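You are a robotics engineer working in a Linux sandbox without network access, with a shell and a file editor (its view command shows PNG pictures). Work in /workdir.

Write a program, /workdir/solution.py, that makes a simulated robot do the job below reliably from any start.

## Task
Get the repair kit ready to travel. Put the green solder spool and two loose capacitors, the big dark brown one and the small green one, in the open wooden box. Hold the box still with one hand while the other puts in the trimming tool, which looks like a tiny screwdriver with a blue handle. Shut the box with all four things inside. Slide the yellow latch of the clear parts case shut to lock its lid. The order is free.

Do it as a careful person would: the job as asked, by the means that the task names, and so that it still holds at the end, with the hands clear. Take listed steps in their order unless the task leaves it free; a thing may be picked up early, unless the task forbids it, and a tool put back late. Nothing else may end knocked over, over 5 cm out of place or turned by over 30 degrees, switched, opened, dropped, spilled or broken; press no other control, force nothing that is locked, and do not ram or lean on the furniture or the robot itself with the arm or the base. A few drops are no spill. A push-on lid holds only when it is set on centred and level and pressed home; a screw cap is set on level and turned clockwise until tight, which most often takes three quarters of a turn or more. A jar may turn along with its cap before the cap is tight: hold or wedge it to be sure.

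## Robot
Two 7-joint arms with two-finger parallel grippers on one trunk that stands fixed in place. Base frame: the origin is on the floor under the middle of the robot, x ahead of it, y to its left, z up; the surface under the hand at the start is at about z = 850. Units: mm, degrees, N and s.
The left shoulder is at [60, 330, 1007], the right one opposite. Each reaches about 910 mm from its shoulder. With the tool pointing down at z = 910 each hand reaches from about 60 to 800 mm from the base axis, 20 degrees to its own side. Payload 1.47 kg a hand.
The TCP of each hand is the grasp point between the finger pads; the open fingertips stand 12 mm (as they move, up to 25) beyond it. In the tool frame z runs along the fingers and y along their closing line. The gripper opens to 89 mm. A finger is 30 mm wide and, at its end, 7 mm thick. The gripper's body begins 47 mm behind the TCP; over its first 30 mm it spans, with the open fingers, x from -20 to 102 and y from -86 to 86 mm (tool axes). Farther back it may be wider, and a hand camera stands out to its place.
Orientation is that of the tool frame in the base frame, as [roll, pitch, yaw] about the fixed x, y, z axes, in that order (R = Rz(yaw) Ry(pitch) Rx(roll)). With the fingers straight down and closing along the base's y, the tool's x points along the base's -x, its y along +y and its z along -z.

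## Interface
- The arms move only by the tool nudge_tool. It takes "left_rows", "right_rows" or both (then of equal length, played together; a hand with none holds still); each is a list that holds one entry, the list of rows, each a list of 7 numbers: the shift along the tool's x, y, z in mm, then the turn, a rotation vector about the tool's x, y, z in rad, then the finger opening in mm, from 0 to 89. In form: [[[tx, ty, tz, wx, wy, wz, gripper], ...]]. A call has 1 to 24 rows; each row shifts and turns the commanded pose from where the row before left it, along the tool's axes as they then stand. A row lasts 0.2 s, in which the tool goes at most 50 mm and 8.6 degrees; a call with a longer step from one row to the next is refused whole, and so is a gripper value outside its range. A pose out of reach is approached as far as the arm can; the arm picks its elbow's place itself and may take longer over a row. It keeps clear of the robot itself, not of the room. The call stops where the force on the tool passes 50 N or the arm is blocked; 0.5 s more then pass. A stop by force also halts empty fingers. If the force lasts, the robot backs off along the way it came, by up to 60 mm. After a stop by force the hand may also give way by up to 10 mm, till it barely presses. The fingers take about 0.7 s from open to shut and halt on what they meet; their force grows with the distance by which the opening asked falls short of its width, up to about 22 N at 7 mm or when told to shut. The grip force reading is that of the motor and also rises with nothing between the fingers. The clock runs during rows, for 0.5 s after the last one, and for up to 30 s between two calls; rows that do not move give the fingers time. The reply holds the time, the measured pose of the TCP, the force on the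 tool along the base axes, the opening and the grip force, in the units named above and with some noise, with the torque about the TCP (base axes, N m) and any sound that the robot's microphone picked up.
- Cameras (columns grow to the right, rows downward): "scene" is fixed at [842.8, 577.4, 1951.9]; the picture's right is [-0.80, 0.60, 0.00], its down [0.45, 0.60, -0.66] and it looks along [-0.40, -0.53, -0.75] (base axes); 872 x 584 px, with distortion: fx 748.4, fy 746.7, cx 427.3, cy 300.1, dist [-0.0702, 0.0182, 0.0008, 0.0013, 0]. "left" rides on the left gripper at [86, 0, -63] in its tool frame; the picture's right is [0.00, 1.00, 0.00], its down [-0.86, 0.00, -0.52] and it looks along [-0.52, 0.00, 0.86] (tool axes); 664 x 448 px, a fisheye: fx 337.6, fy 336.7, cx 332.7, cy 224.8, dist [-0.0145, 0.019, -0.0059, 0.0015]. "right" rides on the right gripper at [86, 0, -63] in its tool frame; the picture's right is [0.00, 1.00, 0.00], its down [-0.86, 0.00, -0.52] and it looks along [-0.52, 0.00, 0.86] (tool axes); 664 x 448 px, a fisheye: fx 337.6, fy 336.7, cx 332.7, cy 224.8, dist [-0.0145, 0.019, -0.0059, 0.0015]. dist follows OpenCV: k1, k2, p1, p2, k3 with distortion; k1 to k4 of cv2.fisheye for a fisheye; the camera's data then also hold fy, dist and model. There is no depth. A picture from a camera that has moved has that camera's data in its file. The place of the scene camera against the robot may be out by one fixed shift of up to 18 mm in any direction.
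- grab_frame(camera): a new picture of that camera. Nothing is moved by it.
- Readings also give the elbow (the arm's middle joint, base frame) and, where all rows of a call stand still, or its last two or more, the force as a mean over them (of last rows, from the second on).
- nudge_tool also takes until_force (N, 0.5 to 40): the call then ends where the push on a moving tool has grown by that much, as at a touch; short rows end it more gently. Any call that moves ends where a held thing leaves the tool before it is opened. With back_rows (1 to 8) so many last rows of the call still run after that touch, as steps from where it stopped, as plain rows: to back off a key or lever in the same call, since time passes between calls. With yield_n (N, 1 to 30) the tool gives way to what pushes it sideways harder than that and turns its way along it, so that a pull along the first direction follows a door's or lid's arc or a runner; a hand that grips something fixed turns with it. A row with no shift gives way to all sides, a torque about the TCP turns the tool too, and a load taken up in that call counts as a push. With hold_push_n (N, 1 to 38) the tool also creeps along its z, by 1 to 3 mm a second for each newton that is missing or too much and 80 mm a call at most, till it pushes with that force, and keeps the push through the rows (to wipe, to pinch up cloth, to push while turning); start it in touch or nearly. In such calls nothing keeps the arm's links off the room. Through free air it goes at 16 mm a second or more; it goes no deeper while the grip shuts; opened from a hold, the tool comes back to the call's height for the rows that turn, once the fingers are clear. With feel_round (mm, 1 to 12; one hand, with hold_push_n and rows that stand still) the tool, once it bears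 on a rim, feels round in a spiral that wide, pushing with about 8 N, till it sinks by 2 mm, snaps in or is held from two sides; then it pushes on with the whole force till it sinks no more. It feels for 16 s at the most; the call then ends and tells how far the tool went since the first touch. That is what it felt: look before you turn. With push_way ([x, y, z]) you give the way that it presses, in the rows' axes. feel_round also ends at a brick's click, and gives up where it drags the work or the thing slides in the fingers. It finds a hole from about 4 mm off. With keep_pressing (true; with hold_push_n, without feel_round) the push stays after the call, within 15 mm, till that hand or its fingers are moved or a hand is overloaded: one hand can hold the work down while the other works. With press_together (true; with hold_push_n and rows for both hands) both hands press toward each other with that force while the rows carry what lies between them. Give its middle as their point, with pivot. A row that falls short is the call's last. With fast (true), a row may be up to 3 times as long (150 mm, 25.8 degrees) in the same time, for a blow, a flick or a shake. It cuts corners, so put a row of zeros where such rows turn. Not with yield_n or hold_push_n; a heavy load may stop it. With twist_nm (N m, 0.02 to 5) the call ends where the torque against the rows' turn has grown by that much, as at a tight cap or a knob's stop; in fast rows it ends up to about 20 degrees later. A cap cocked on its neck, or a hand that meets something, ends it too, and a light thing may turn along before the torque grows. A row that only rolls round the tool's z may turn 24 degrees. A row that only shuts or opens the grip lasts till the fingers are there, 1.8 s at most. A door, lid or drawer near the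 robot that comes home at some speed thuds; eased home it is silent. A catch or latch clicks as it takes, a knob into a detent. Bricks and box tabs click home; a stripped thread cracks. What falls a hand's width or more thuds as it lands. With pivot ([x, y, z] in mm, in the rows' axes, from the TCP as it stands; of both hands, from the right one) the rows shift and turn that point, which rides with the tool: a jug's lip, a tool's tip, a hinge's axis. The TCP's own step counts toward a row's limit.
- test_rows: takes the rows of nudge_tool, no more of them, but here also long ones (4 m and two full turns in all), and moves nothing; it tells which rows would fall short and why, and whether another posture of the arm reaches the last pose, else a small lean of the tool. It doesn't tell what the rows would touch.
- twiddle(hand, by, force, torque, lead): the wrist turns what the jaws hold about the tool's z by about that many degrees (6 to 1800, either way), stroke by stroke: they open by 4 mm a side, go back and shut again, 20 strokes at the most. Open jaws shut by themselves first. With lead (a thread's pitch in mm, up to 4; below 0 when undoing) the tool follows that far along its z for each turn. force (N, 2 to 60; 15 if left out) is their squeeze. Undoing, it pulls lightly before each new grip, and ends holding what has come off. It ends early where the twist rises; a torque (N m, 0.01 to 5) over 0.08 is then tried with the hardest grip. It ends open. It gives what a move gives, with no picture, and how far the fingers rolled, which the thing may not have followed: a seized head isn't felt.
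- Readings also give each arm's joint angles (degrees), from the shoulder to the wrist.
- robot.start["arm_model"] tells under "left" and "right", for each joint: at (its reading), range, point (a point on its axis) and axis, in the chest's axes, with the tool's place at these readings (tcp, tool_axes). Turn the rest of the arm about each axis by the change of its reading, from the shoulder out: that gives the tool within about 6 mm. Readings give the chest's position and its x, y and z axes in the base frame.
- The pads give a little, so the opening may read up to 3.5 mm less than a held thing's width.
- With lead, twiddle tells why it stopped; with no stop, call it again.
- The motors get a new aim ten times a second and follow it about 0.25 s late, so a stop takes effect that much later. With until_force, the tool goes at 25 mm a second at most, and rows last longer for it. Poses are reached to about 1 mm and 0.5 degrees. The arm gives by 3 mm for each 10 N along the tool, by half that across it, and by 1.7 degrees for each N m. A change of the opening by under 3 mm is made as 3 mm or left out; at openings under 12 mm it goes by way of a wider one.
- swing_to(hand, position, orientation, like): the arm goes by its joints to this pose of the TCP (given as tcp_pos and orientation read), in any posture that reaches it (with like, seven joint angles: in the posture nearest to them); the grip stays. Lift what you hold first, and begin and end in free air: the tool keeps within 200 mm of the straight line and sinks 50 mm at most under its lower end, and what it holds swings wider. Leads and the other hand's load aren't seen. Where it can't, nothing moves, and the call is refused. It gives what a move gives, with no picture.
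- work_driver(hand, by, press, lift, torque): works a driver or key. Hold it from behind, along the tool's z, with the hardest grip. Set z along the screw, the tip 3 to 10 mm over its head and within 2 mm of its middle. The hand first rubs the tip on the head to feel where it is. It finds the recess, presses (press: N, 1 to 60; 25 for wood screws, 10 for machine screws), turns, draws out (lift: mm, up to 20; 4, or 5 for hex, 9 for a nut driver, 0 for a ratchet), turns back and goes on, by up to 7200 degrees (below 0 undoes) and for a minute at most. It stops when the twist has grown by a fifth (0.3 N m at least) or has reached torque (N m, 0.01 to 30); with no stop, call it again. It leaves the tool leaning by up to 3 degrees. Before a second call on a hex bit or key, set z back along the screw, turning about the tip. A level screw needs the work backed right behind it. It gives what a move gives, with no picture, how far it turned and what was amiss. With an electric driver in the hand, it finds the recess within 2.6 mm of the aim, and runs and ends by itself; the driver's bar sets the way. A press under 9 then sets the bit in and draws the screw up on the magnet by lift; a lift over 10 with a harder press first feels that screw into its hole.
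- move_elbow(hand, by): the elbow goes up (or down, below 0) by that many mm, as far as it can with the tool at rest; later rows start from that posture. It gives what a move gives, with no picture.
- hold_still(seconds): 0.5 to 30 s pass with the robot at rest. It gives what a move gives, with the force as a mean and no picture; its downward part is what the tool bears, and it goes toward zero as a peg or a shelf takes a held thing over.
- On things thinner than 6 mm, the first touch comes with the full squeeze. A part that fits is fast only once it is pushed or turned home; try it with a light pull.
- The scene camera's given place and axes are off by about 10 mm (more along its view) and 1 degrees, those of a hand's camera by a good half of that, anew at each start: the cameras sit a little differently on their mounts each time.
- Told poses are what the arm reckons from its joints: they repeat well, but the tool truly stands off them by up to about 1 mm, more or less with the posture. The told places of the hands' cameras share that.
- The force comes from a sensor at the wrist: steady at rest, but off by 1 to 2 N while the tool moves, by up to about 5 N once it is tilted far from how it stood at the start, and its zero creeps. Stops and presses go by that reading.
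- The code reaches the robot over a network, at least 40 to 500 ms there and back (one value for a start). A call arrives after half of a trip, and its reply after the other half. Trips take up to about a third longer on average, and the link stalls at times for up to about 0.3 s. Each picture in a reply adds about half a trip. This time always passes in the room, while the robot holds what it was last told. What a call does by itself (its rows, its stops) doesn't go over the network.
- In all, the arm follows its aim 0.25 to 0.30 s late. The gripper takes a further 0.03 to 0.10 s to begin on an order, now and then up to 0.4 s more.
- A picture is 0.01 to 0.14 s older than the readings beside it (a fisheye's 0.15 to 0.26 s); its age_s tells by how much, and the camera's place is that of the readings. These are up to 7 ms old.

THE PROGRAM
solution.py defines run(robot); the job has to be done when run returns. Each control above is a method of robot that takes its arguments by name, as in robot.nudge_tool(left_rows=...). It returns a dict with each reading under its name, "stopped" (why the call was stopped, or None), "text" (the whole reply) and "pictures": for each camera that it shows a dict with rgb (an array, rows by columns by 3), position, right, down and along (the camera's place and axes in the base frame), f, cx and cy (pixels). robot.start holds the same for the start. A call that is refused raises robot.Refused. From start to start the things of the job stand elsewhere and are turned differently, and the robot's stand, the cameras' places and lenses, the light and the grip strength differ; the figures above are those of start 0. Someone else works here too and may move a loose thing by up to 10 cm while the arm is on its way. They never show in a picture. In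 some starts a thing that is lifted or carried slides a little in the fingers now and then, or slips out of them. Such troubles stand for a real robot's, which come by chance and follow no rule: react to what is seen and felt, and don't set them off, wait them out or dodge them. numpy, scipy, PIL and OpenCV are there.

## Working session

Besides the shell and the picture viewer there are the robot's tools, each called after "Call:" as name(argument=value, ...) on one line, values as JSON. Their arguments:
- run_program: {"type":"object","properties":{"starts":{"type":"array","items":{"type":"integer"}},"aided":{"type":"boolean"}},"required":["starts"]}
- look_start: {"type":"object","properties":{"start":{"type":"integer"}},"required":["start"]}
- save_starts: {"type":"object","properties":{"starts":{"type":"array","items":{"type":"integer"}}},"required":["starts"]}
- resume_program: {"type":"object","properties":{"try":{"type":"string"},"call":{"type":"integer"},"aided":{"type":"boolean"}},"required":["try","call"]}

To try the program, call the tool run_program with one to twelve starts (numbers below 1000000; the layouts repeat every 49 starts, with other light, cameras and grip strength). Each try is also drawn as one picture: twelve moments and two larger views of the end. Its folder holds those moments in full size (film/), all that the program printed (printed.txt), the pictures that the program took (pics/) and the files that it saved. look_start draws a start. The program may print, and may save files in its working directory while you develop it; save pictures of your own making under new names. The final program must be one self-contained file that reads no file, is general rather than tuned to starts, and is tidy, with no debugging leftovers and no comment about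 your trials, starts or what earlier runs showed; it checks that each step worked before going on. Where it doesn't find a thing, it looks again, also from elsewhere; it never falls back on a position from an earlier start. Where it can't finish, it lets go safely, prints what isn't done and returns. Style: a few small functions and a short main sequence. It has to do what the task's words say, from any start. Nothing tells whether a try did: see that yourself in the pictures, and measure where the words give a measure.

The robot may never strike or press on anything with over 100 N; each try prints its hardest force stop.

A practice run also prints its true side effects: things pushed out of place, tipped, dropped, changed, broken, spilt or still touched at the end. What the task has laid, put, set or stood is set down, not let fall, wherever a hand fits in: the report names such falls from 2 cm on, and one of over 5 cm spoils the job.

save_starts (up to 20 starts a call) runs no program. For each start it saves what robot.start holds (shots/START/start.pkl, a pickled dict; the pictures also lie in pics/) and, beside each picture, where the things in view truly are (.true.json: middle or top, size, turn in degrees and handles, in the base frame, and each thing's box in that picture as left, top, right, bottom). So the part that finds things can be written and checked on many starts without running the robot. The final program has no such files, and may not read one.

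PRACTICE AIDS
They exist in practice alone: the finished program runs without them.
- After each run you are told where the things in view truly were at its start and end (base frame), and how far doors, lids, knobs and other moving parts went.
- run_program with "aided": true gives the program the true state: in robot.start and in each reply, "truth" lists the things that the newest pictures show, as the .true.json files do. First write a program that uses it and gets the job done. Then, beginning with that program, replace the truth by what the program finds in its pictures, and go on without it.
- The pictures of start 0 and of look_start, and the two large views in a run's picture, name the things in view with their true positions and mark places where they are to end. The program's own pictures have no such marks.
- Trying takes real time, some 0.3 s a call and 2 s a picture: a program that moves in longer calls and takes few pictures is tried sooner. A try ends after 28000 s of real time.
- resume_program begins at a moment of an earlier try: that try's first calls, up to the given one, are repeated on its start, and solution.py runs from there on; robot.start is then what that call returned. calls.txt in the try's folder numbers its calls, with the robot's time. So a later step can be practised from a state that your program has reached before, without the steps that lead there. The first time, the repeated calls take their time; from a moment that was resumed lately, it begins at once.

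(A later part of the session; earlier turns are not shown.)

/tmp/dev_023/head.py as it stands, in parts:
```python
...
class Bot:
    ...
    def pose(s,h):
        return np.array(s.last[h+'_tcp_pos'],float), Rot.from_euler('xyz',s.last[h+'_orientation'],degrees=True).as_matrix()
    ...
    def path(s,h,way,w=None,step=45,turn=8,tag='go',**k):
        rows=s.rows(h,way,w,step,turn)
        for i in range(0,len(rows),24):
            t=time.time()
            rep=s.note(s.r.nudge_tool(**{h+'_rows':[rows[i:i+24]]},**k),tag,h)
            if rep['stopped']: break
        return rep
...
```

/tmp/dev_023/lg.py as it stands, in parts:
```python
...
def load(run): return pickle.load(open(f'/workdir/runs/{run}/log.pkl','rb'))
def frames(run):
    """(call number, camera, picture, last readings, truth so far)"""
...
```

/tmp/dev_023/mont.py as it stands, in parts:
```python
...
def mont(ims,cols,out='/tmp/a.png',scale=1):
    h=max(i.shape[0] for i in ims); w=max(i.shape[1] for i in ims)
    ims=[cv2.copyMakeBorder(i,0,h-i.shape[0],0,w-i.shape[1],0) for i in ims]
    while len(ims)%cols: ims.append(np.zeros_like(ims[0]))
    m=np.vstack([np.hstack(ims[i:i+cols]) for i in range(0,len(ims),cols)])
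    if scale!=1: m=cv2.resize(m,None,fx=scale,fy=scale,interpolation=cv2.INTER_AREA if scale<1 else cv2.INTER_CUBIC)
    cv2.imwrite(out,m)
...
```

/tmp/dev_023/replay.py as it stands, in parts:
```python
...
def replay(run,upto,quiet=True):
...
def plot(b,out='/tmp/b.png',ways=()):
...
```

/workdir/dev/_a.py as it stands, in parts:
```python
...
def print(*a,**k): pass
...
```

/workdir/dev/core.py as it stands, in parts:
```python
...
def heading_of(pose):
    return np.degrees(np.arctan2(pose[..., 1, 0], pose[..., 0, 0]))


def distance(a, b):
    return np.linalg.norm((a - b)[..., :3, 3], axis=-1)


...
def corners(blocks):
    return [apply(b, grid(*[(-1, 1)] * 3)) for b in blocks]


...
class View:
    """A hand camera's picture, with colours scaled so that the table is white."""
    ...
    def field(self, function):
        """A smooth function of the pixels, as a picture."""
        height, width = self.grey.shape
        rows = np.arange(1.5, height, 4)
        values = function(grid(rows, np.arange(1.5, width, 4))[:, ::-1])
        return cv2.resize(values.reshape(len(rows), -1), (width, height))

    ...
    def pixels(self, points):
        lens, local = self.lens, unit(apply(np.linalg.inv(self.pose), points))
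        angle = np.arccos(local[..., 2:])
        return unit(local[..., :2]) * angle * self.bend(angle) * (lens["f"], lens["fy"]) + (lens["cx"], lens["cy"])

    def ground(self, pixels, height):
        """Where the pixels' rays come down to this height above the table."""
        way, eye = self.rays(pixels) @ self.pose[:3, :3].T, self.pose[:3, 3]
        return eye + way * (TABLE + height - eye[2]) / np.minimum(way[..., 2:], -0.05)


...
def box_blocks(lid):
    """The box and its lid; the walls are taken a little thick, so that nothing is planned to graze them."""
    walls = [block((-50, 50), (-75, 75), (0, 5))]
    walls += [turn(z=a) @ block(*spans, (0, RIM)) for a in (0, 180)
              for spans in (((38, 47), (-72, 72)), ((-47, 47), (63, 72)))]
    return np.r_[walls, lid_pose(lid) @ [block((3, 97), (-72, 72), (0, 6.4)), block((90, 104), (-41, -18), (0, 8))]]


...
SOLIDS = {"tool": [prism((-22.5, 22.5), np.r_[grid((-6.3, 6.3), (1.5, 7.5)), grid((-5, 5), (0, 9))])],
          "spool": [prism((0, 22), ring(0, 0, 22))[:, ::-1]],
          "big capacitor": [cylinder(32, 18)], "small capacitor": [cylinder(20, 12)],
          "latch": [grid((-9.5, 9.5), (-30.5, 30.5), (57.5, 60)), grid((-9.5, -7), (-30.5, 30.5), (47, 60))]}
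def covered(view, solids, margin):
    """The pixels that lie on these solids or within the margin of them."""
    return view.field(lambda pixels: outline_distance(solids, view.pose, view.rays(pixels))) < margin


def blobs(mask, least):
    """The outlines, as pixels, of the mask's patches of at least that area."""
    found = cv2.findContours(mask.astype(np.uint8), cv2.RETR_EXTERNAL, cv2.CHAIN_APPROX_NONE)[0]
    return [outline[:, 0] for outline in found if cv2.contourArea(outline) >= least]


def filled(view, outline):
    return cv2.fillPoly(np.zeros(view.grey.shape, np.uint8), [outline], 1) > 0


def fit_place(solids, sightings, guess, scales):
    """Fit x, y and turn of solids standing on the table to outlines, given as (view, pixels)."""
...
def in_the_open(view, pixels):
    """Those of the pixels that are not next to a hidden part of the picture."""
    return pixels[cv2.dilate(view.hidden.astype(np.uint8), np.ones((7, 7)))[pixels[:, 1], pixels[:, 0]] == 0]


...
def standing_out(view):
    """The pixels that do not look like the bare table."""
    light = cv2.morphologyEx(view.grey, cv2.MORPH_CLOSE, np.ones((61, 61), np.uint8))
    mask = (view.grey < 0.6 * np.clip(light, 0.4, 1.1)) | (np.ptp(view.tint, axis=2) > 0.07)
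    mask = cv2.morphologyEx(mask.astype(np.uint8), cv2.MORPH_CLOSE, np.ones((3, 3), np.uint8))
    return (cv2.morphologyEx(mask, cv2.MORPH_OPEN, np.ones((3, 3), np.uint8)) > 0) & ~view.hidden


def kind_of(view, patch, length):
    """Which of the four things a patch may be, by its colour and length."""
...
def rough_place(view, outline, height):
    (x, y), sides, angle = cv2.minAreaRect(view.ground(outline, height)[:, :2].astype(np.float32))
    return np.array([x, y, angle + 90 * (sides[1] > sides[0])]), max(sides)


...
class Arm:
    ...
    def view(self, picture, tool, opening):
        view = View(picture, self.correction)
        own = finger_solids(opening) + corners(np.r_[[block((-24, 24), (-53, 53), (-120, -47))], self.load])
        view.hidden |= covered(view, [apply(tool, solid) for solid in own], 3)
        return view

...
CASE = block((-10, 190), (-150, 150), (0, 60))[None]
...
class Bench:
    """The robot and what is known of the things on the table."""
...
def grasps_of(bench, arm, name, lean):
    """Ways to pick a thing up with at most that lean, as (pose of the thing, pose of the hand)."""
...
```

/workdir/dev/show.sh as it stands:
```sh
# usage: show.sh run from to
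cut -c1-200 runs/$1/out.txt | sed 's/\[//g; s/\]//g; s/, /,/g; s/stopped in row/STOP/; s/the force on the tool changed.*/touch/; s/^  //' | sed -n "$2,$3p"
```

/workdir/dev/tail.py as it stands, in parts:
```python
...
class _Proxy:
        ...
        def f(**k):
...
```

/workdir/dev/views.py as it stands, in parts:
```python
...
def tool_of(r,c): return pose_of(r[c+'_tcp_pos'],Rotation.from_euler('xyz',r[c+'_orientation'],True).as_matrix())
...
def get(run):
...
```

View /workdir/runs/032_start77/film.png

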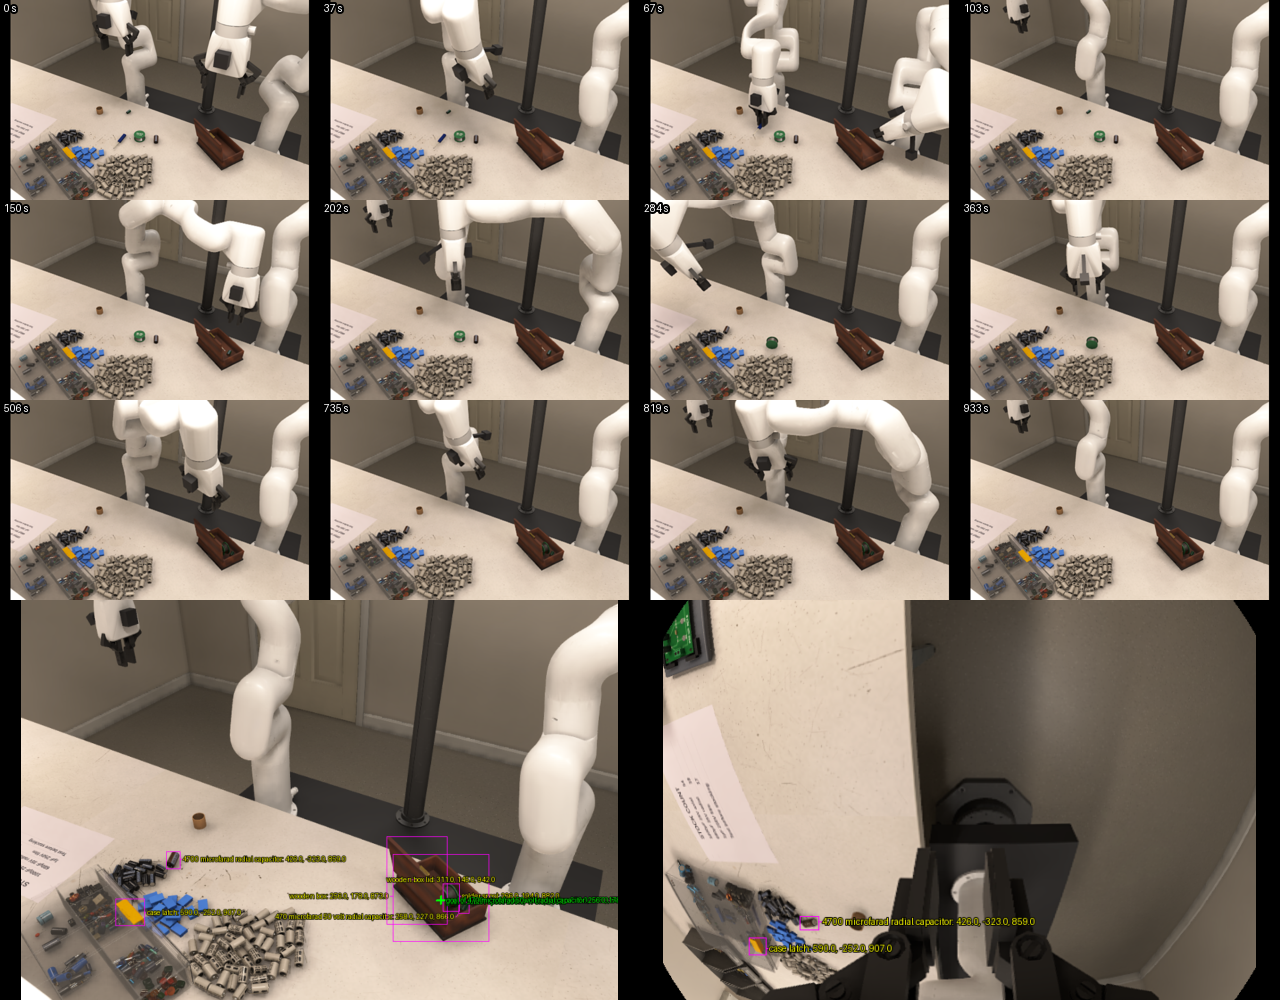

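```bash
cd /workdir; sed -n '78,82p;99,116p;154,176p' runs/032_start77/out.txt | cut -c1-250 | sed 's/\[//g; s/\]//g; s/, /,/g; s/stopped in row/STOP/; s/the force on the tool changed.*/touch/'; cat dev/pics.py dev/views.py dev/lg.py dev/replay.py
```

```text
  plan spool left True   0.  -0. -57. -11. -13.  22. None
pack: no free way for the right hand
  # 76 150 free_hands r 258.5,209.3,1033.3 F -0.2,-0.3,0.4 w 19.6 q 53,16,22,89,-12,72,-98 
  # 77 153 park>travel r 259.1,209.2,1119.8 F -0.1,-0.6,0.3 w 19.6 q 55,18,23,72,-13,87,-99 
  # 78 157 travel>swing r 99.6,-740.6,1120.0 F -0.2,0.0,0.2 w 19.2 q -81,-12,-3,104,-1,88,6 
  plan spool left True   0.  -0. -57. -13. -17.  21. None
  # 100 198 travel>swing r 99.7,-740.2,1119.9 F -0.4,-0.4,0.3 w 88.7 q -82,-12,-2,104,0,88,6 
  # 101 202 travel>swing l 344.9,-115.7,1120.7 F 0.1,-0.5,0.0 w 88.7 q 56,12,2,77,0,91,4 
  # 102 204 travel>grip l 344.6,-117.1,1120.5 F 0.0,-0.3,0.0 w 58.0 q 56,12,2,77,0,91,5 
  # 103 206 line_up>travel l 344.3,-116.9,929.9 F -0.3,-0.5,0.3 w 58.0 q 54,13,3,107,-1,60,5 
  # 105 line_up>look grab_frame left 
  seen spool  346.9 -115.4 127 off 2.7 0 doubt 0.025 
  # 106 209 pack>pick_up l 346.6,-115.6,912.6 F -0.3,-0.4,0.2 w 58.0 q 54,14,3,108,-1,57,5 
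  # 107 211 pick_up>touch l 346.4,-115.4,873.4 F 0.0,-0.5,0.2 w 58.0 q 54,17,3,111,-1,52,5 
  # 108 213 pick_up>grip l 346.7,-115.3,874.3 F 0.0,-0.3,0.2 w 43.5 q 54,17,3,111,-1,52,5 
  # 109 215 pack>pick_up l 347.1,-114.7,936.4 F 0.2,-0.3,-1.0 w 43.5 q 54,13,4,106,-1,61,5 
  route 18 900.0 -70.0 0.0
  # 110 218 put_in>travel l 248.5,-5.4,939.1 F -0.2,-0.3,0.3 w 0.0 q 60,-15,1,138,0,56,-54 STOP 16 (left hand): the held thing left the tool; the commanded pose is now the measured one
pack: the left hand did not get there (STOP 16 (left hand): the held thing left the tool; the commanded pose is now the measured one)
  # 111 219 free_hands>grip l 248.4,-5.1,938.9 F -0.1,-0.2,0.0 w 0.0 q 60,-15,1,138,0,57,-54 
  # 112 220 free_hands>grip l 248.4,-5.1,938.9 F -0.1,-0.2,0.0 w 19.9 q 60,-15,1,138,0,57,-54 
  # 113 222 free_hands l 247.5,-5.4,989.6 F 0.2,-0.4,-0.3 w 19.9 q 60,-18,2,132,0,65,-54 
  # 114 224 park>travel l 248.0,-5.1,1120.1 F 0.1,-0.5,-0.4 w 19.9 q 58,-18,2,110,0,87,-55 
  plan spool right True   0.  -0. -57. -13. -19.  19. None
  # 167 359 travel>swing l 100.8,740.2,1119.9 F -0.1,-0.2,0.0 w 88.7 q -79,-12,-5,104,-1,88,6 
  # 168 362 travel>swing r 398.8,-112.8,1120.5 F -0.2,-0.7,0.8 w 88.7 q 31,-14,1,106,0,88,-4 
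  # 169 363 travel>grip r 399.0,-113.2,1120.3 F -0.2,-0.5,0.7 w 58.0 q 31,-14,1,106,0,88,-4 
  # 170 365 line_up>travel r 399.0,-113.7,929.6 F -0.2,-0.5,0.5 w 58.0 q 30,-10,2,134,0,56,-4 
  # 172 line_up>look grab_frame right 
  seen spool  389.5 -121.3 -143 off 12.2 0 doubt 0.058 
  # 173 368 pack>pick_up r 390.3,-121.4,912.4 F 0.0,-0.5,0.7 w 58.0 q 30,-11,2,138,1,53,-5 
  # 174 370 pick_up>touch r 389.8,-121.4,874.1 F 0.1,-0.4,0.9 w 58.0 q 30,-7,2,142,1,46,-5 
  # 175 372 pick_up>grip r 389.6,-121.8,874.1 F 0.0,-0.4,0.6 w 43.5 q 30,-7,2,142,1,46,-5 
  # 176 374 pack>pick_up r 389.7,-121.4,937.6 F -0.2,-0.4,-0.1 w 43.5 q 30,-13,2,136,1,57,-5 
  route 18 900.0 -210.0 0.45
  # 177 380 put_in>travel r 253.8,153.4,941.3 F -0.1,-0.6,-0.1 w 43.5 q 56,11,14,108,-5,60,-67 
  # 178 381 put_in>travel r 277.2,187.0,941.6 F -0.3,-0.7,-0.2 w 43.5 q 56,19,14,98,-8,64,-75 
  # 180 put_in>look grab_frame right 
  box moved by 0.4 0.  -0.1 (0.88,209)
  # 181 384 pack>put_in r 276.4,187.9,940.3 F -0.1,-0.8,-0.2 w 43.5 q 56,19,14,98,-8,63,-75 
  # 182 387 put_in>touch r 277.1,188.5,884.8 F -0.3,-0.7,0.8 w 43.5 q 56,22,14,102,-9,56,-73 STOP 12 (right hand): touch
  down spool -12.9 -20.3  10.4 179
  # 183 388 put_in>let_go r 277.0,188.3,885.3 F -0.1,-0.6,-0.1 w 43.5 q 56,22,14,103,-9,56,-73 
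  # 184 389 let_go>grip r 277.2,188.5,885.6 F -0.2,-0.5,1.0 w 50.4 q 56,22,14,102,-9,56,-73 
  # 185 391 pack>put_in r 276.3,187.1,978.7 F -0.2,-0.7,0.7 w 50.0 q 55,17,16,94,-8,69,-75 
pack: no way to make room by moving the box
import sys; sys.path.insert(0,'/workdir/dev')
from lg import *; from mont import mont; import cv2
run=sys.argv[1]; want=[int(a) for a in sys.argv[4:]]
ims=[]
for i,c,p,last,T in frames(run):
    if (not want and i>0) or i in want:
        im=p['rgb'][...,::-1].copy(); cv2.putText(im,f'{i} {c}',(5,25),0,0.9,(0,0,255),2); ims.append(im)
mont(ims,int(sys.argv[2]),scale=float(sys.argv[3]))
"""calibrated views of logged runs, without replaying"""
from lg import *
import core,glob,os,pickle,re
from core import *
def tool_of(r,c): return pose_of(r[c+'_tcp_pos'],Rotation.from_euler('xyz',r[c+'_orientation'],True).as_matrix())
class R:
    def __init__(s,l): s.start=l[0][2]
def get(run):
    L=load(run); b=Bench(R(L)); fr=[f for f in frames(run) if f[0]>0]
    out=open(f'/workdir/runs/{run}/out.txt').read().split('\n')
    who={int(l.split()[1]):l.split()[2] for l in out if 'grab_frame' in l}
    for a in b.arms:
        sh=[(p,tool_of(r,c),r[c+'_width']) for i,c,p,r,T in fr if c==a.name][:3]
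        a.correction=calibrate([View(s[0]) for s in sh],*sh[-1][1:])
    V=[]
    for i,c,p,r,T in fr:
        if 'put_in' in who[i] or 'hold' in who[i]: continue
        a=b.arms[c=='right']; b.readings=r
        v=a.view(p,tool_of(r,c),r[c+'_width']); v.hidden|=covered(v,corners(a.other.blocks()[0]),3); v.who=who[i]; v.i=i; V.append(v)
    n=next(k for k,v in enumerate(V) if 'line_up' in v.who)
    b.views=V[:n]; b.take_in()
    return b,V[:n],[v for v in V if 'line_up' in v.who]
import pickle,numpy as np
def load(run): return pickle.load(open(f'/workdir/runs/{run}/log.pkl','rb'))
def frames(run):
    """(call number, camera, picture, last readings, truth so far)"""
    out=[];last=None;T={}
    for i,(n,k,rep) in enumerate(load(run)):
        if 'left_tcp_pos' in rep: last=rep
        for t in rep.get('truth',[]):
            if 'top' not in t: T[t['name']]=t
        for c,p in rep.get('pictures',{}).items():
            if c!='scene': out.append((i,c,p,last,dict(T)))
    return out
NAMES={'spool':'solder spool','big capacitor':'4700 microfarad radial capacitor','small capacitor':'470 microfarad 50 volt radial capacitor','tool':'trimming tool'}
import sys,io,contextlib; sys.path.insert(0,'/workdir/dev')
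from lg import *; import core
class Stop(BaseException): pass
class Fake:
    class Refused(Exception): pass
    def __init__(s,log,upto): s.log=log; s.i=0; s.upto=upto; s.start=log[0][2]
    def __getattr__(s,n):
        def f(**k):
            s.i+=1
            if s.i>s.upto or s.i>=len(s.log): raise Stop()
            if s.log[s.i][0]!=n: print('DIVERGED at',s.i,n,s.log[s.i][0],file=sys.stderr); raise Stop()
            return s.log[s.i][2]
        return f
def replay(run,upto,quiet=True):
    keep=[]; init=core.Bench.__init__
    def new(s,r): keep.append(s); init(s,r)
    core.Bench.__init__=new
    try:
        with contextlib.redirect_stdout(io.StringIO() if quiet else sys.stdout): core.run(Fake(load(run),upto))
    except Stop: pass
    core.Bench.__init__=init
    return keep[0]
def bgr(view): 
    import numpy as np
    return np.ascontiguousarray(view.lens['rgb'][...,::-1])
def plot(b,out='/tmp/b.png',ways=()):
    import numpy as np,cv2
    im=np.full((700,1300,3),255,np.uint8)
    px=lambda p: np.c_[650-p[:,1],780-p[:,0]].astype(np.int32)
    for c in core.corners(b.obstacles()[1:]): cv2.polylines(im,[cv2.convexHull(px(c))],True,(0,0,0),1)
    for w in ways: cv2.polylines(im,[px(w[:,:3,3])],False,(0,0,255),1)
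    cv2.line(im,(0,780-int(b.edge)),(1300,780-int(b.edge)),(255,0,0))
    cv2.imwrite(out,im)
```

```bash
cd /workdir/dev; cat mont.py; python3 pics.py 032_start77 3 0.8 129 132 135 138 141 172
```

```text
import sys,cv2,numpy as np
def mont(ims,cols,out='/tmp/a.png',scale=1):
    h=max(i.shape[0] for i in ims); w=max(i.shape[1] for i in ims)
    ims=[cv2.copyMakeBorder(i,0,h-i.shape[0],0,w-i.shape[1],0) for i in ims]
    while len(ims)%cols: ims.append(np.zeros_like(ims[0]))
    m=np.vstack([np.hstack(ims[i:i+cols]) for i in range(0,len(ims),cols)])
    if scale!=1: m=cv2.resize(m,None,fx=scale,fy=scale,interpolation=cv2.INTER_AREA if scale<1 else cv2.INTER_CUBIC)
    cv2.imwrite(out,m)
if __name__=='__main__':
    cols=int(sys.argv[1]); sc=float(sys.argv[2]); ims=[]
    for f in sys.argv[3:]:
        im=cv2.imread(f); cv2.putText(im,f.split('/')[-1][:-4],(5,20),0,0.6,(0,0,255),2); ims.append(im)
    mont(ims,cols,scale=sc)
```

View /tmp/a.png

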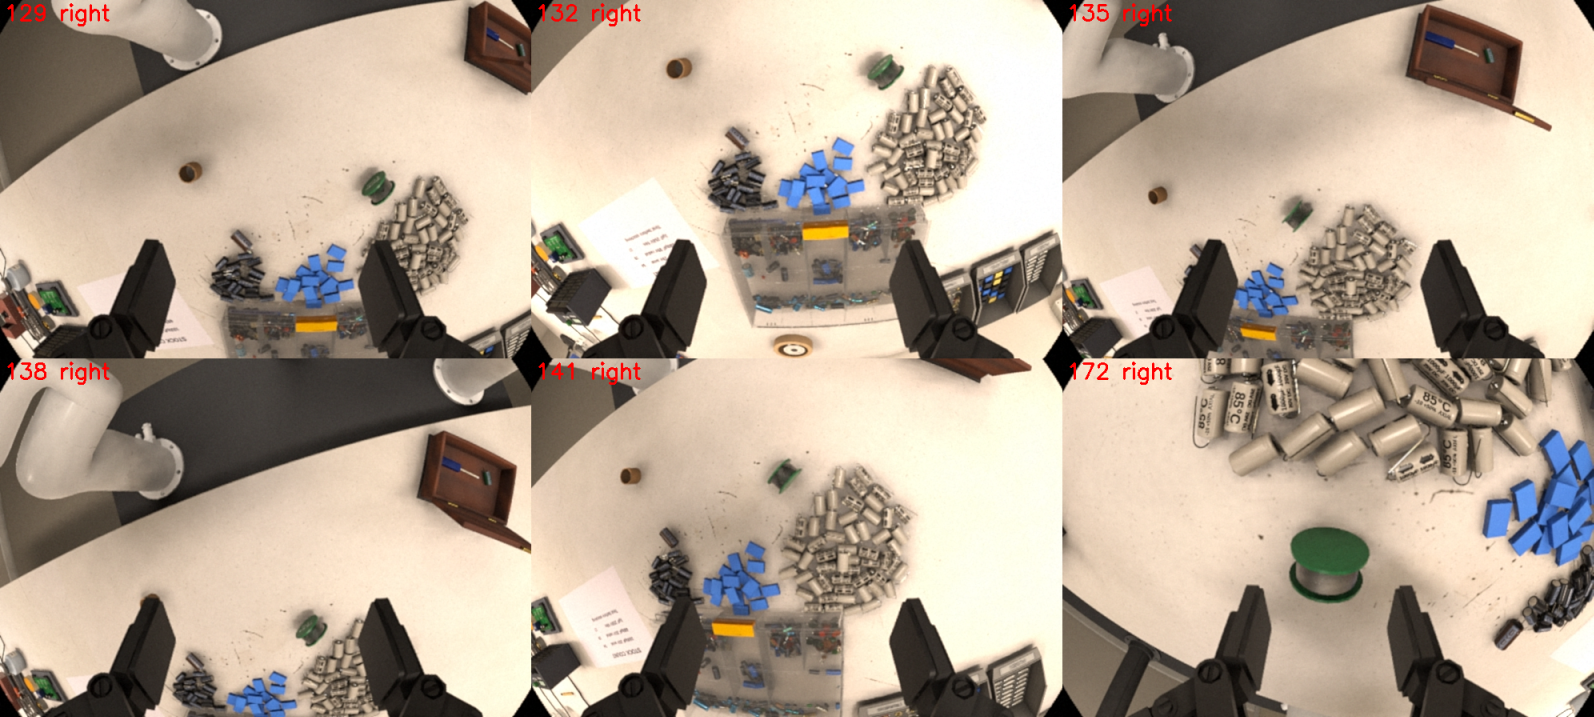

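```bash
cd /workdir/runs; ls -d 0{19,20,21,22,23,24,25,31,32}_* | wc -l; grep -H 'held thing left' 0{12,13,14,15,16,17,18,19,20,21,22,23,24,25,26,27,31,32}_*/out.txt | grep '  #' | cut -c1-120 | sed 's/.out.txt//'; grep -H '  route' 0{23,24,25,31,32}_*/out.txt | awk '{print $3,$4}' | sort | uniq -c
```

```text
53
019_start22:  # 149 381 put_in>travel l [425.6, 210.5, 979.5] F [-0.1, -0.1, 0.1] w 22.1 q [47, -21, -24, 135, -
032_start76:  # 141 312 lock_case r [586.9, -250.0, 947.1] F [0.3, -0.2, -0.2] w 20.4 q [11, 12, -2, 105, 1, 62,
032_start77:  # 110 218 put_in>travel l [248.5, -5.4, 939.1] F [-0.2, -0.3, 0.3] w 0.0 q [60, -15, 1, 138, 0, 56
032_start83:  # 80 157 pack>pick_up l [387.6, -41.5, 930.9] F [0.1, -0.4, 0.3] w 0.0 q [45, 7, 3, 115, 0, 58, 7]
      3 18 1020.0
      8 18 1060.0
      1 18 1100.0
    127 18 900.0
     32 18 940.0
      7 18 980.0
      1 6 1100.0grep: 014_*/out.txt: No such file or directory
grep: 015_*/out.txt: No such file or directory
grep: 018_*/out.txt: No such file or directory
grep: 021_*/out.txt: No such file or directory
```

```bash
cd /workdir/dev; cat t_route.py t_rand.py; cat /tmp/hook_drop.py
```

```text
exec(open('core.py').read())
import tr,lg,time,types,sys,io
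np.set_printoptions(precision=0,suppress=True,linewidth=170)
src=open('t_plan.py').read(); exec(src[src.index('def world'):src.index('if __name__')])
def call(self,control,**k):
    r=self.bench.readings; n=self.name; P=self.aim
    if control=='swing_to': P=pose_of(k['position'],Rotation.from_euler('xyz',k['orientation'],True).as_matrix())
    q,ok=self.solve(P[None],0)
    if not ok[0]: print(' UNREACH',P[:3,3],end='')
    r[n+'_tcp_pos']=P[:3,3]; r[n+'_orientation']=Rotation.from_matrix(P[:3,:3]).as_euler('xyz',True); r[n+'_joint angles']=q[0]
    r[n+'_elbow']=self.forward(q)[1][0,3]; r[n+'_width']=self.opening or getattr(self,'w',6); r['stopped']=None
Arm.call=call; Arm.look=lambda s:None; Bench.follow_box=lambda s,v:None
def line_up(bench,name,plan):
    arm=plan.arm; arm.other.park(); g=bench.loose[name]@np.linalg.inv(plan.held); arm.travel(over_grasp(g),THINGS[name].width+14); arm.w=THINGS[name].width; arm.other.w=6; return g
_hb=hold_box
def hold_box(b,arm,p): arm.w=6; _hb(b,arm,p)
_print=print
def print(*a,**k):
    if a[0]=='  route': _print(' r%d/%d/%d/%.1f'%(a[1],a[2]-900,a[3],a[4]),end='')
    elif a[0]=='  plan': _print(' |',a[1][:3],a[2][0],'' if a[3] else 'relay',end='')
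    elif not str(a[0]).startswith('  '): _print(*a,**k)
def lock(bench):
    ways = shift(z=60 + fingertip(20) + np.array([45, 6])) @ downward(np.array([180, 0]))[:, None]
    arm, index = best_way(bench, bench.latch @ ways, 20, bench.obstacles()); arm.travel(bench.latch@ways[index,0],20)
for s in [int(a) for a in sys.argv[1:]] or [s for s in tr.starts() if s<49 and s!=1]:
    b=world(s); b.readings=dict(b.readings); print('%2d'%s,end=''); t=time.time()
    try:
        for a in b.arms: lookout(a,*LOOKOUTS[-1])
        for k in THINGS: pack(b,k)
        shut_lid(b); lid_gap(b); lock(b)
        for a in b.arms: a.park()
    except Trouble as e: print(' TROUBLE',e,end='')
    print(' %.0fs'%(time.time()-t),flush=True)
"""random layouts through the kinematic dry run; usage: t_rand.py seed0 seed1"""
import sys,traceback
src=open('t_route.py').read()
exec(src[:src.index('for s in [int')])
_lg=lid_gap
def rand_world(seed):
    r=np.random.default_rng(seed); S=[s for s in tr.starts() if s<49 and s!=1]
    b=world(int(r.choice(S))); b.readings=dict(b.readings); b.loose={}; box0=b.box; b.box=None
    while True:
        o=world(int(r.choice(S))).box; box=shift(*o[:2,3]+r.normal(0,35,2),TABLE)@turn(z=r.uniform(0,360))
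        if min(c[:,0].min() for c in corners(box@box_blocks(105)[:1]))>b.edge+5 and gaps((box@box_blocks(105))[None],b.obstacles()[1:],50)[0]>20 and np.linalg.norm(box[:2,3]-(60,330))>225: break
    b.box=box
    for k in THINGS:
        while True:
            p=shift(r.uniform(b.edge+25,500),r.uniform(-385,140),TABLE)@turn(z=r.uniform(0,360))
            if gaps((p@THINGS[k].blocks)[None],b.obstacles()[1:],50)[0]>28 and np.linalg.norm(p[:2,3]-(60,-330))>165: break
        b.loose[k]=p
    return b
if __name__=='__main__':
  out=[]
  def print(*a,**k):
    if a[0]=='  plan' and not a[3]: out.append('relay '+a[1][:3])
    if a[0]=='  slide': out.append('slide %s %s %s'%(a[1][0],a[2],a[3]))
  for s in range(int(sys.argv[1]),int(sys.argv[2])) if len(sys.argv)==3 else map(int,sys.argv[1:]):
    b=rand_world(s); t=time.time(); out.clear(); info=str([*b.box[:2,3].round().tolist(),round(heading_of(b.box))])
    try:
        for a in b.arms: lookout(a,*LOOKOUTS[-1])
        for k in THINGS: pack(b,k)
        lid_gap=lambda b,f=_lg:f(b)*0; close_box(b); lock(b)
        for a in b.arms: a.park()
    except Trouble as e: out.append('TROUBLE %s %s %s'%(e,k[:3],[f.name for f in traceback.extract_tb(e.__traceback__)][1:-1]))
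    _print(s,info,'%.0fs'%(time.time()-t),*out,flush=True)

import sys
_mv, _done = Arm.move, set()
def _move(self, way, *a, **k):
    if len(self.load) and self.holds not in _done and sys._getframe(1).f_code.co_name == "travel":
        _done.add(self.holds); r = np.random.default_rng(int(self.aim[0, 3] * 100))
        n = max(1, int(len(way) * r.uniform(0.1, 1.05)))
        _mv(self, way[:n]); self.grip(self.read("width") + 8); self.call("hold_still", seconds=0.5); self.grip(0)
        print("  DROP", self.holds, self.aim[:3, 3].round(), (np.linalg.inv(self.bench.box) @ self.aim)[:2, 3].round())
        raise Trouble("slipped")
    return _mv(self, way, *a, **k)
Arm.move = _move
```

```bash
cd /workdir/dev; cat > /tmp/t77.py <<'EOF'
import sys; sys.path.insert(0,'/workdir/dev')
from replay import *; from core import *; import cv2,pickle
b=replay('032_start77',185)
print({k:(p[:2,3].round(),round(heading_of(p))) for k,p in b.loose.items()})
for a in b.arms: print(a.name,[len(list(grasps_of(b,a,'big capacitor',l))) for l in (11,22,34)])
plot(b); im=cv2.imread('/tmp/b.png')[200:500,800:1100]; im=cv2.resize(im,None,fx=2,fy=2)
L=frames('032_start77'); ims=[im]
for i,c,p,r,T in L:
    if i in (132,141,144,147):
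        a=b.arms[c=='right']; v=View(p,a.correction); u=v.pixels(np.array([426,-323,859.])).astype(int)
        x,y=np.clip(u,(60,60),(600,380)); ims.append(cv2.resize(p['rgb'][y-60:y+60,x-60:x+60,::-1],(600,600),interpolation=cv2.INTER_CUBIC))
from mont import mont; mont(ims,3,scale=0.7)
EOF
time python3 /tmp/t77.py
```

```text
{'big capacitor': (array([ 423., -326.]), 25)}
left [0, 0, 0]
right [0, 0, 0]
real	1m49.636s
user	1m52.078s
sys	0m2.087s
```

View /tmp/a.png

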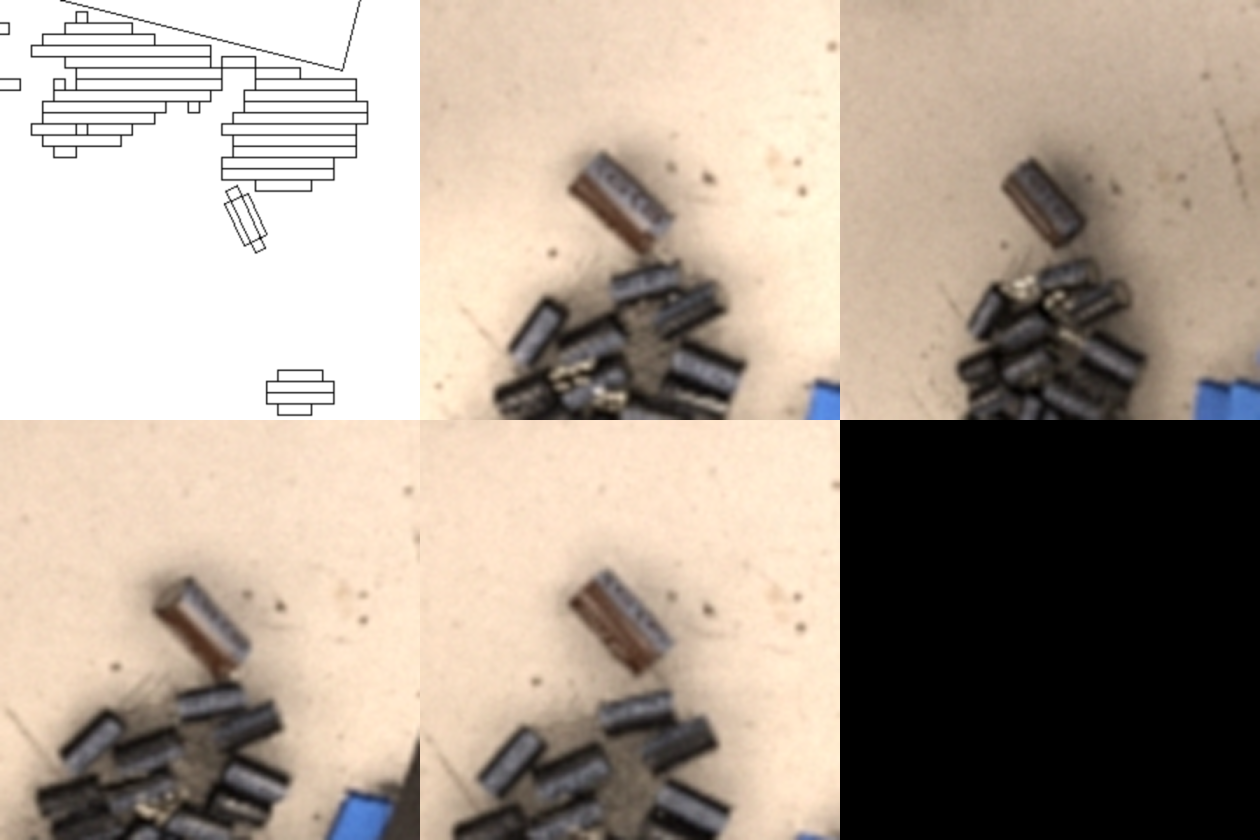

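```bash
cd /workdir/dev; cp -r /workdir/dev /tmp/dev_032; cat > /tmp/cache_views.py <<'EOF'
import sys; sys.path.insert(0,'/workdir/dev')
from views import *
import os
runs=sorted(os.path.basename(p) for p in glob.glob('/workdir/runs/0[23][0-9]_*') if os.path.basename(p)[:3] in('023','024','025','031','032') and os.path.exists(p+'/log.pkl'))
os.makedirs('/tmp/vc',exist_ok=True)
for run in runs[int(sys.argv[1])::2]:
    try: b,V,C=get(run)
    except Exception as e: print(run,e); continue
    pickle.dump(dict(corr=[a.correction for a in b.arms],loose=b.loose,box=b.box,latch=b.latch,edge=b.edge,V=[(v.lens,v.pose,v.hidden,v.i) for v in V],C=[(v.lens,v.pose,v.hidden,v.i) for v in C]),open(f'/tmp/vc/{run}.pkl','wb'))
EOF
time (python3 /tmp/cache_views.py 0 & python3 /tmp/cache_views.py 1; wait); ls /tmp/vc | wc -l
```

```text
024_start1 
38
real	3m49.050s
user	7m1.901s
sys	0m8.941s
```

```bash
cd /workdir/dev; cat > vc.py <<'EOF'
import sys,glob,os,pickle; sys.path.insert(0,'/workdir/dev')
from lg import *; import core; from core import *
def mk(t):
    v=View(t[0]); v.pose=t[1]; v.hidden=t[2].copy(); v.i=t[3]; return v
class R:
    def __init__(s,l): s.start=l
_st=None
def bench_of(d):
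    global _st
    _st=_st or load('032_start77')[0][2]
    b=Bench(R(_st)); b.box,b.latch,b.edge,b.loose=d['box'],d['latch'],d['edge'],dict(d['loose']); b.views=[mk(t) for t in d['V']]; return b
def runs(): return sorted(os.path.basename(p)[:-4] for p in glob.glob('/tmp/vc/*.pkl'))
def data(run): return pickle.load(open(f'/tmp/vc/{run}.pkl','rb'))
EOF
cat > /tmp/t_split.py <<'EOF'
import sys; sys.path.insert(0,'/workdir/dev')
from vc import *; from mont import mont
d=data('032_start77'); ims=[]
for t in d['C']: pass
from views import tool_of
b=bench_of(d)
for a,c in zip(b.arms,d['corr']): a.correction=c
for i,c,p,r,T in frames('032_start77'):
    if i in (129,132,138,141,144,147,202,205,222,225,273,276):
        a=b.arms[c=='right']; v=a.view(p,tool_of(r,c),r[c+'_width']); u=v.pixels(np.array([426,-323,859.])).astype(int)
        x,y=np.clip(u,(40,40),(620,400)); m=standing_out(v)
        dist=cv2.distanceTransform(m.astype(np.uint8),cv2.DIST_L2,5)*np.linalg.norm(v.pose[:3,3]-(426,-323,859))/337
        im=p['rgb'][...,::-1].copy(); o=np.zeros_like(im); o[m]=80; o[dist>3.5]=160; o[dist>6]=255
        ims.append(np.vstack([cv2.resize(q[y-40:y+40,x-40:x+40],(240,240),interpolation=cv2.INTER_NEAREST) for q in (im,o)]))
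mont(ims,6)
EOF
python3 /tmp/t_split.py
```

```text
(no output)
```

View /tmp/a.png

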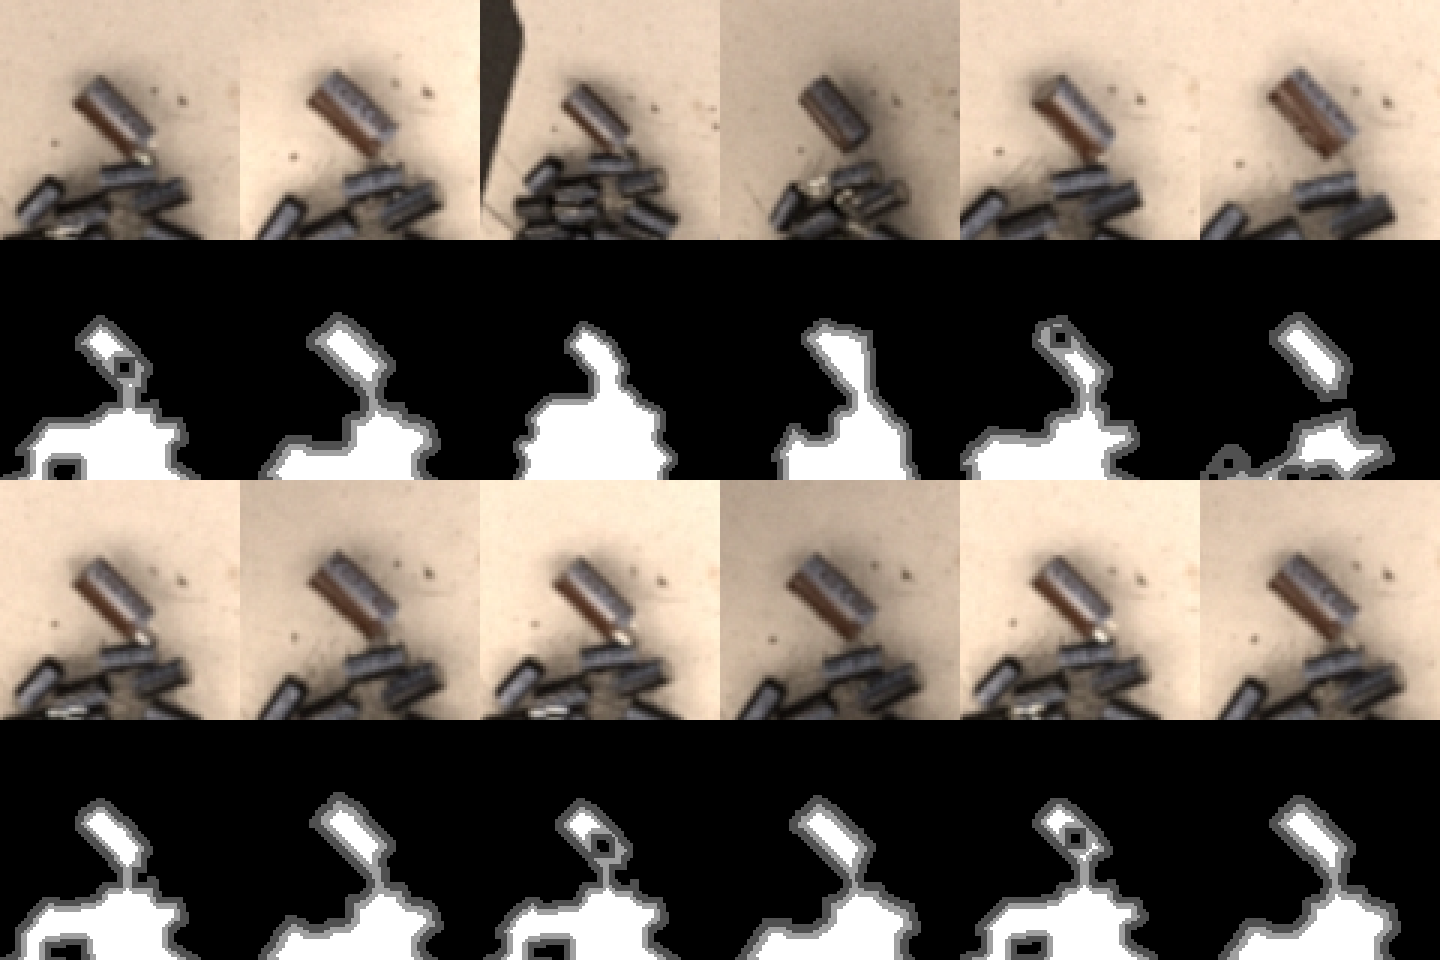

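```bash
cd /workdir/dev; cat > /tmp/t_stat.py <<'EOF'
import sys; sys.path.insert(0,'/workdir/dev')
from vc import *
def pieces(view, outline):
    patch = filled(view, outline)
    scale = np.linalg.norm(view.ground(outline, 9) - view.pose[:3, 3], axis=1).min() / view.lens["f"]
    depth = scale * cv2.distanceTransform(patch.astype(np.uint8), cv2.DIST_L2, 5)
    for neck in (4, 6.5):
        for core in blobs(depth > neck, 4):
            apart = scale * cv2.distanceTransform((~filled(view, core)).astype(np.uint8), cv2.DIST_L2, 5)
            yield from blobs(patch & (apart < 1.3 * neck), 60)
def rec(view,outline):
    guess, length = rough_place(view, outline, 9)
    if length > 90 or guess[0] > 750 or abs(guess[1]) > 550: return
    patch = filled(view, cv2.convexHull(outline))
    name, outline = kind_of(view, patch, length), blobs(patch, 0)[0]
    seen = in_the_open(view, outline)
    if name is None or len(seen) < 0.35 * len(outline): return
    pose, misfit, swell = fit_place(SOLIDS[name], [(view, seen)], guess, (3, 1))
    error = (misfit.mean() + abs(swell) / 2) / np.sqrt(patch.sum())
    r,g,bl=view.tint[patch].T
    if error<0.1: return dict(name=name,pose=pose,error=error,open=len(seen)/len(outline),grey=np.percentile(view.grey[patch],(20,50,80)),rg=np.percentile(r-g,(20,50,80)),bg=np.percentile(bl-g,(20,50,80)),dist=np.linalg.norm((view.pose - pose)[:2, 3]),length=length)
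out=[]
for run in runs()[int(sys.argv[1])::2]:
    d=data(run); b=bench_of(d)
    for view in b.views:
        known = [b.box @ box_blocks(105), b.latch @ CASE]
        view.hidden |= covered(view, corners(np.concatenate(known)), 4)
        view.hidden |= view.field(lambda pixels: view.ground(pixels, 0)[:, 0]) < b.edge + 4
        for o in blobs(standing_out(view),60):
            r=rec(view,o); rs=[(0,r)] if r else [(1,rec(view,p)) for p in pieces(view,o)]
            for k,r in rs:
                if r: out.append(dict(r,split=k,run=run,i=view.i,off=distance(r['pose'],b.loose[r['name']])))
pickle.dump(out,open(f'/tmp/stat{sys.argv[1]}.pkl','wb'))
EOF
time (python3 /tmp/t_stat.py 0 & python3 /tmp/t_stat.py 1; wait); cat > /tmp/t_s2.py <<'EOF'
import pickle,numpy as np
np.set_printoptions(precision=3,suppress=True,linewidth=170)
S=pickle.load(open('/tmp/stat0.pkl','rb'))+pickle.load(open('/tmp/stat1.pkl','rb'))
for n in sorted({s['name'] for s in S}):
  for true in (1,0):
    for sp in (0,1):
        X=[s for s in S if s['name']==n and (s['off']<20)==true and s['split']==sp]
        if not X: continue
        P=lambda f:np.percentile([f(s) for s in X],(0,5,50,95,100))
        print(n,'true' if true else 'FALSE','split' if sp else '',len(X),'err',P(lambda s:s['error']),'grey50',P(lambda s:s['grey'][1]))
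        if 'big' in n: print('     g20',P(lambda s:s['grey'][0]),'g80',P(lambda s:s['grey'][2]),'\n     rg80',P(lambda s:s['rg'][2]),'bg80',P(lambda s:s['bg'][2]),'rg50',P(lambda s:s['rg'][1]))
EOF
python3 /tmp/t_s2.py
```

```text
big capacitor true  175 err [0.012 0.018 0.032 0.061 0.086] grey50 [0.273 0.348 0.431 0.483 0.503]
     g20 [0.16  0.199 0.251 0.318 0.349] g80 [0.35  0.432 0.53  0.606 0.64 ] 
     rg80 [0.027 0.032 0.048 0.077 0.099] bg80 [-0.004  0.024  0.036  0.043  0.047] rg50 [0.001 0.004 0.01  0.017 0.032]
big capacitor true split 1 err [0.079 0.079 0.079 0.079 0.079] grey50 [0.43 0.43 0.43 0.43 0.43]
     g20 [0.243 0.243 0.243 0.243 0.243] g80 [0.514 0.514 0.514 0.514 0.514] 
     rg80 [0.034 0.034 0.034 0.034 0.034] bg80 [0.027 0.027 0.027 0.027 0.027] rg50 [0.007 0.007 0.007 0.007 0.007]
big capacitor FALSE  2 err [0.035 0.037 0.054 0.07  0.072] grey50 [0.48  0.484 0.516 0.547 0.551]
     g20 [0.364 0.366 0.39  0.414 0.417] g80 [0.65  0.653 0.686 0.718 0.722] 
     rg80 [0.023 0.023 0.024 0.025 0.026] bg80 [-0.015 -0.015 -0.013 -0.011 -0.011] rg50 [0.02  0.02  0.02  0.021 0.021]
big capacitor FALSE split 5 err [0.075 0.076 0.082 0.084 0.084] grey50 [0.406 0.412 0.439 0.514 0.52 ]
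     g20 [0.302 0.31  0.348 0.433 0.441] g80 [0.507 0.515 0.555 0.602 0.605] 
     rg80 [0.027 0.028 0.028 0.033 0.033] bg80 [-0.013 -0.013 -0.01  -0.006 -0.005] rg50 [0.022 0.022 0.024 0.028 0.028]
small capacitor true  155 err [0.019 0.023 0.038 0.057 0.076] grey50 [0.258 0.297 0.394 0.484 0.531]
small capacitor FALSE  3 err [0.027 0.029 0.045 0.067 0.069] grey50 [0.29  0.294 0.326 0.427 0.439]
spool true  213 err [0.007 0.008 0.015 0.033 0.055] grey50 [0.259 0.324 0.404 0.595 0.672]
spool FALSE  1 err [0.023 0.023 0.023 0.023 0.023] grey50 [0.299 0.299 0.299 0.299 0.299]
spool FALSE split 4 err [0.062 0.063 0.075 0.09  0.092] grey50 [0.281 0.281 0.297 0.313 0.313]
tool true  185 err [0.01  0.013 0.021 0.036 0.073] grey50 [0.21  0.244 0.287 0.375 0.433]
real	0m39.633s
user	1m14.083s
sys	0m1.943s
```

```bash
cd /workdir/dev; cat >> /tmp/t_s2.py <<'EOF'
print()
for s in S:
    if s['off']>=20: print(s['run'],s['i'],s['name'],s['split'],s['pose'][:2,3].round(),round(s['off']),round(s['error'],3),round(s['open'],2),round(s['length']),s['rg'],s['bg'])
X=[s for s in S if 'big' in s['name'] and s['off']<20]
print(np.sort([s['rg'][2]+s['bg'][2] for s in X])[:8])
EOF
python3 /tmp/t_s2.py | tail -17; grep -H 'DROP big' ../runs/02[89]_*/out.txt; grep -n 'blue - green, 80' /tmp/dev_023/p1b.py
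```

```text
025_start52 8 big capacitor 1 [ 586. -124.] 215 0.078 1.0 38 [0.016 0.022 0.028] [-0.027 -0.018 -0.01 ]
032_start72 8 spool 1 [677. 522.] 557 0.092 0.66 82 [-0.085 -0.078 -0.024] [0.007 0.022 0.027]
032_start72 8 spool 1 [677. 521.] 556 0.078 0.67 79 [-0.085 -0.078 -0.024] [0.007 0.022 0.027]
032_start78 5 small capacitor 0 [ 264. -217.] 166 0.069 0.47 24 [-0.052 -0.032 -0.013] [-0.053 -0.029 -0.009]
032_start78 5 small capacitor 0 [ 249. -207.] 177 0.027 0.47 24 [-0.055 -0.027 -0.012] [-0.045 -0.02  -0.003]
032_start78 18 small capacitor 0 [ 269. -232.] 168 0.045 0.41 32 [-0.206 -0.178 -0.067] [-0.133 -0.119 -0.052]
032_start75 11 spool 0 [631. 423.] 562 0.023 0.35 66 [-0.082 -0.068 -0.02 ] [0.003 0.014 0.023]
032_start77 15 big capacitor 0 [499. -11.] 177 0.072 1.0 43 [0.016 0.021 0.026] [-0.022 -0.016 -0.011]
032_start77 15 big capacitor 1 [512. -90.] 189 0.082 0.77 29 [0.018 0.022 0.028] [-0.026 -0.017 -0.011]
032_start77 18 big capacitor 0 [ 498. -134.] 190 0.035 1.0 40 [0.016 0.02  0.023] [-0.027 -0.022 -0.015]
032_start77 21 big capacitor 1 [443. -28.] 119 0.082 1.0 43 [0.021 0.024 0.027] [-0.019 -0.014 -0.007]
032_start79 11 spool 1 [633. 425.] 640 0.062 0.63 88 [-0.073 -0.067 -0.023] [0.002 0.018 0.02 ]
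032_start79 11 spool 1 [633. 427.] 642 0.072 0.62 88 [-0.073 -0.067 -0.023] [0.002 0.018 0.02 ]
032_start83 8 big capacitor 1 [552.   3.] 279 0.084 1.0 34 [0.022 0.026 0.031] [-0.021 -0.011 -0.005]
032_start83 8 big capacitor 1 [ 585. -124.] 374 0.075 1.0 35 [0.023 0.028 0.033] [-0.026 -0.018 -0.013]
[0.058 0.059 0.061 0.061 0.062 0.064 0.065 0.065]
../runs/028_start56/out.txt:  DROP big capacitor [364.  58. 941.] [  5. -87.]
../runs/028_start58/out.txt:  DROP big capacitor [ 358. -142.  939.] [ 66. 149.]
../runs/028_start61/out.txt:  DROP big capacitor [ 215. -164.  939.] [  7. 343.]
../runs/028_start62/out.txt:  DROP big capacitor [229. -32. 941.] [ 37. 230.]
../runs/029_start62/out.txt:  DROP big capacitor [305.  99. 940.] [10. 82.]
../runs/029_start63/out.txt:  DROP big capacitor [396. 246. 941.] [13. 27.]
../runs/029_start64/out.txt:  DROP big capacitor [217.  77. 940.] [  9. 177.]
121:    if np.percentile(red - green, 80) > 0.022 and np.percentile(blue - green, 80) > -0.03 and 26 < length < 56:
```

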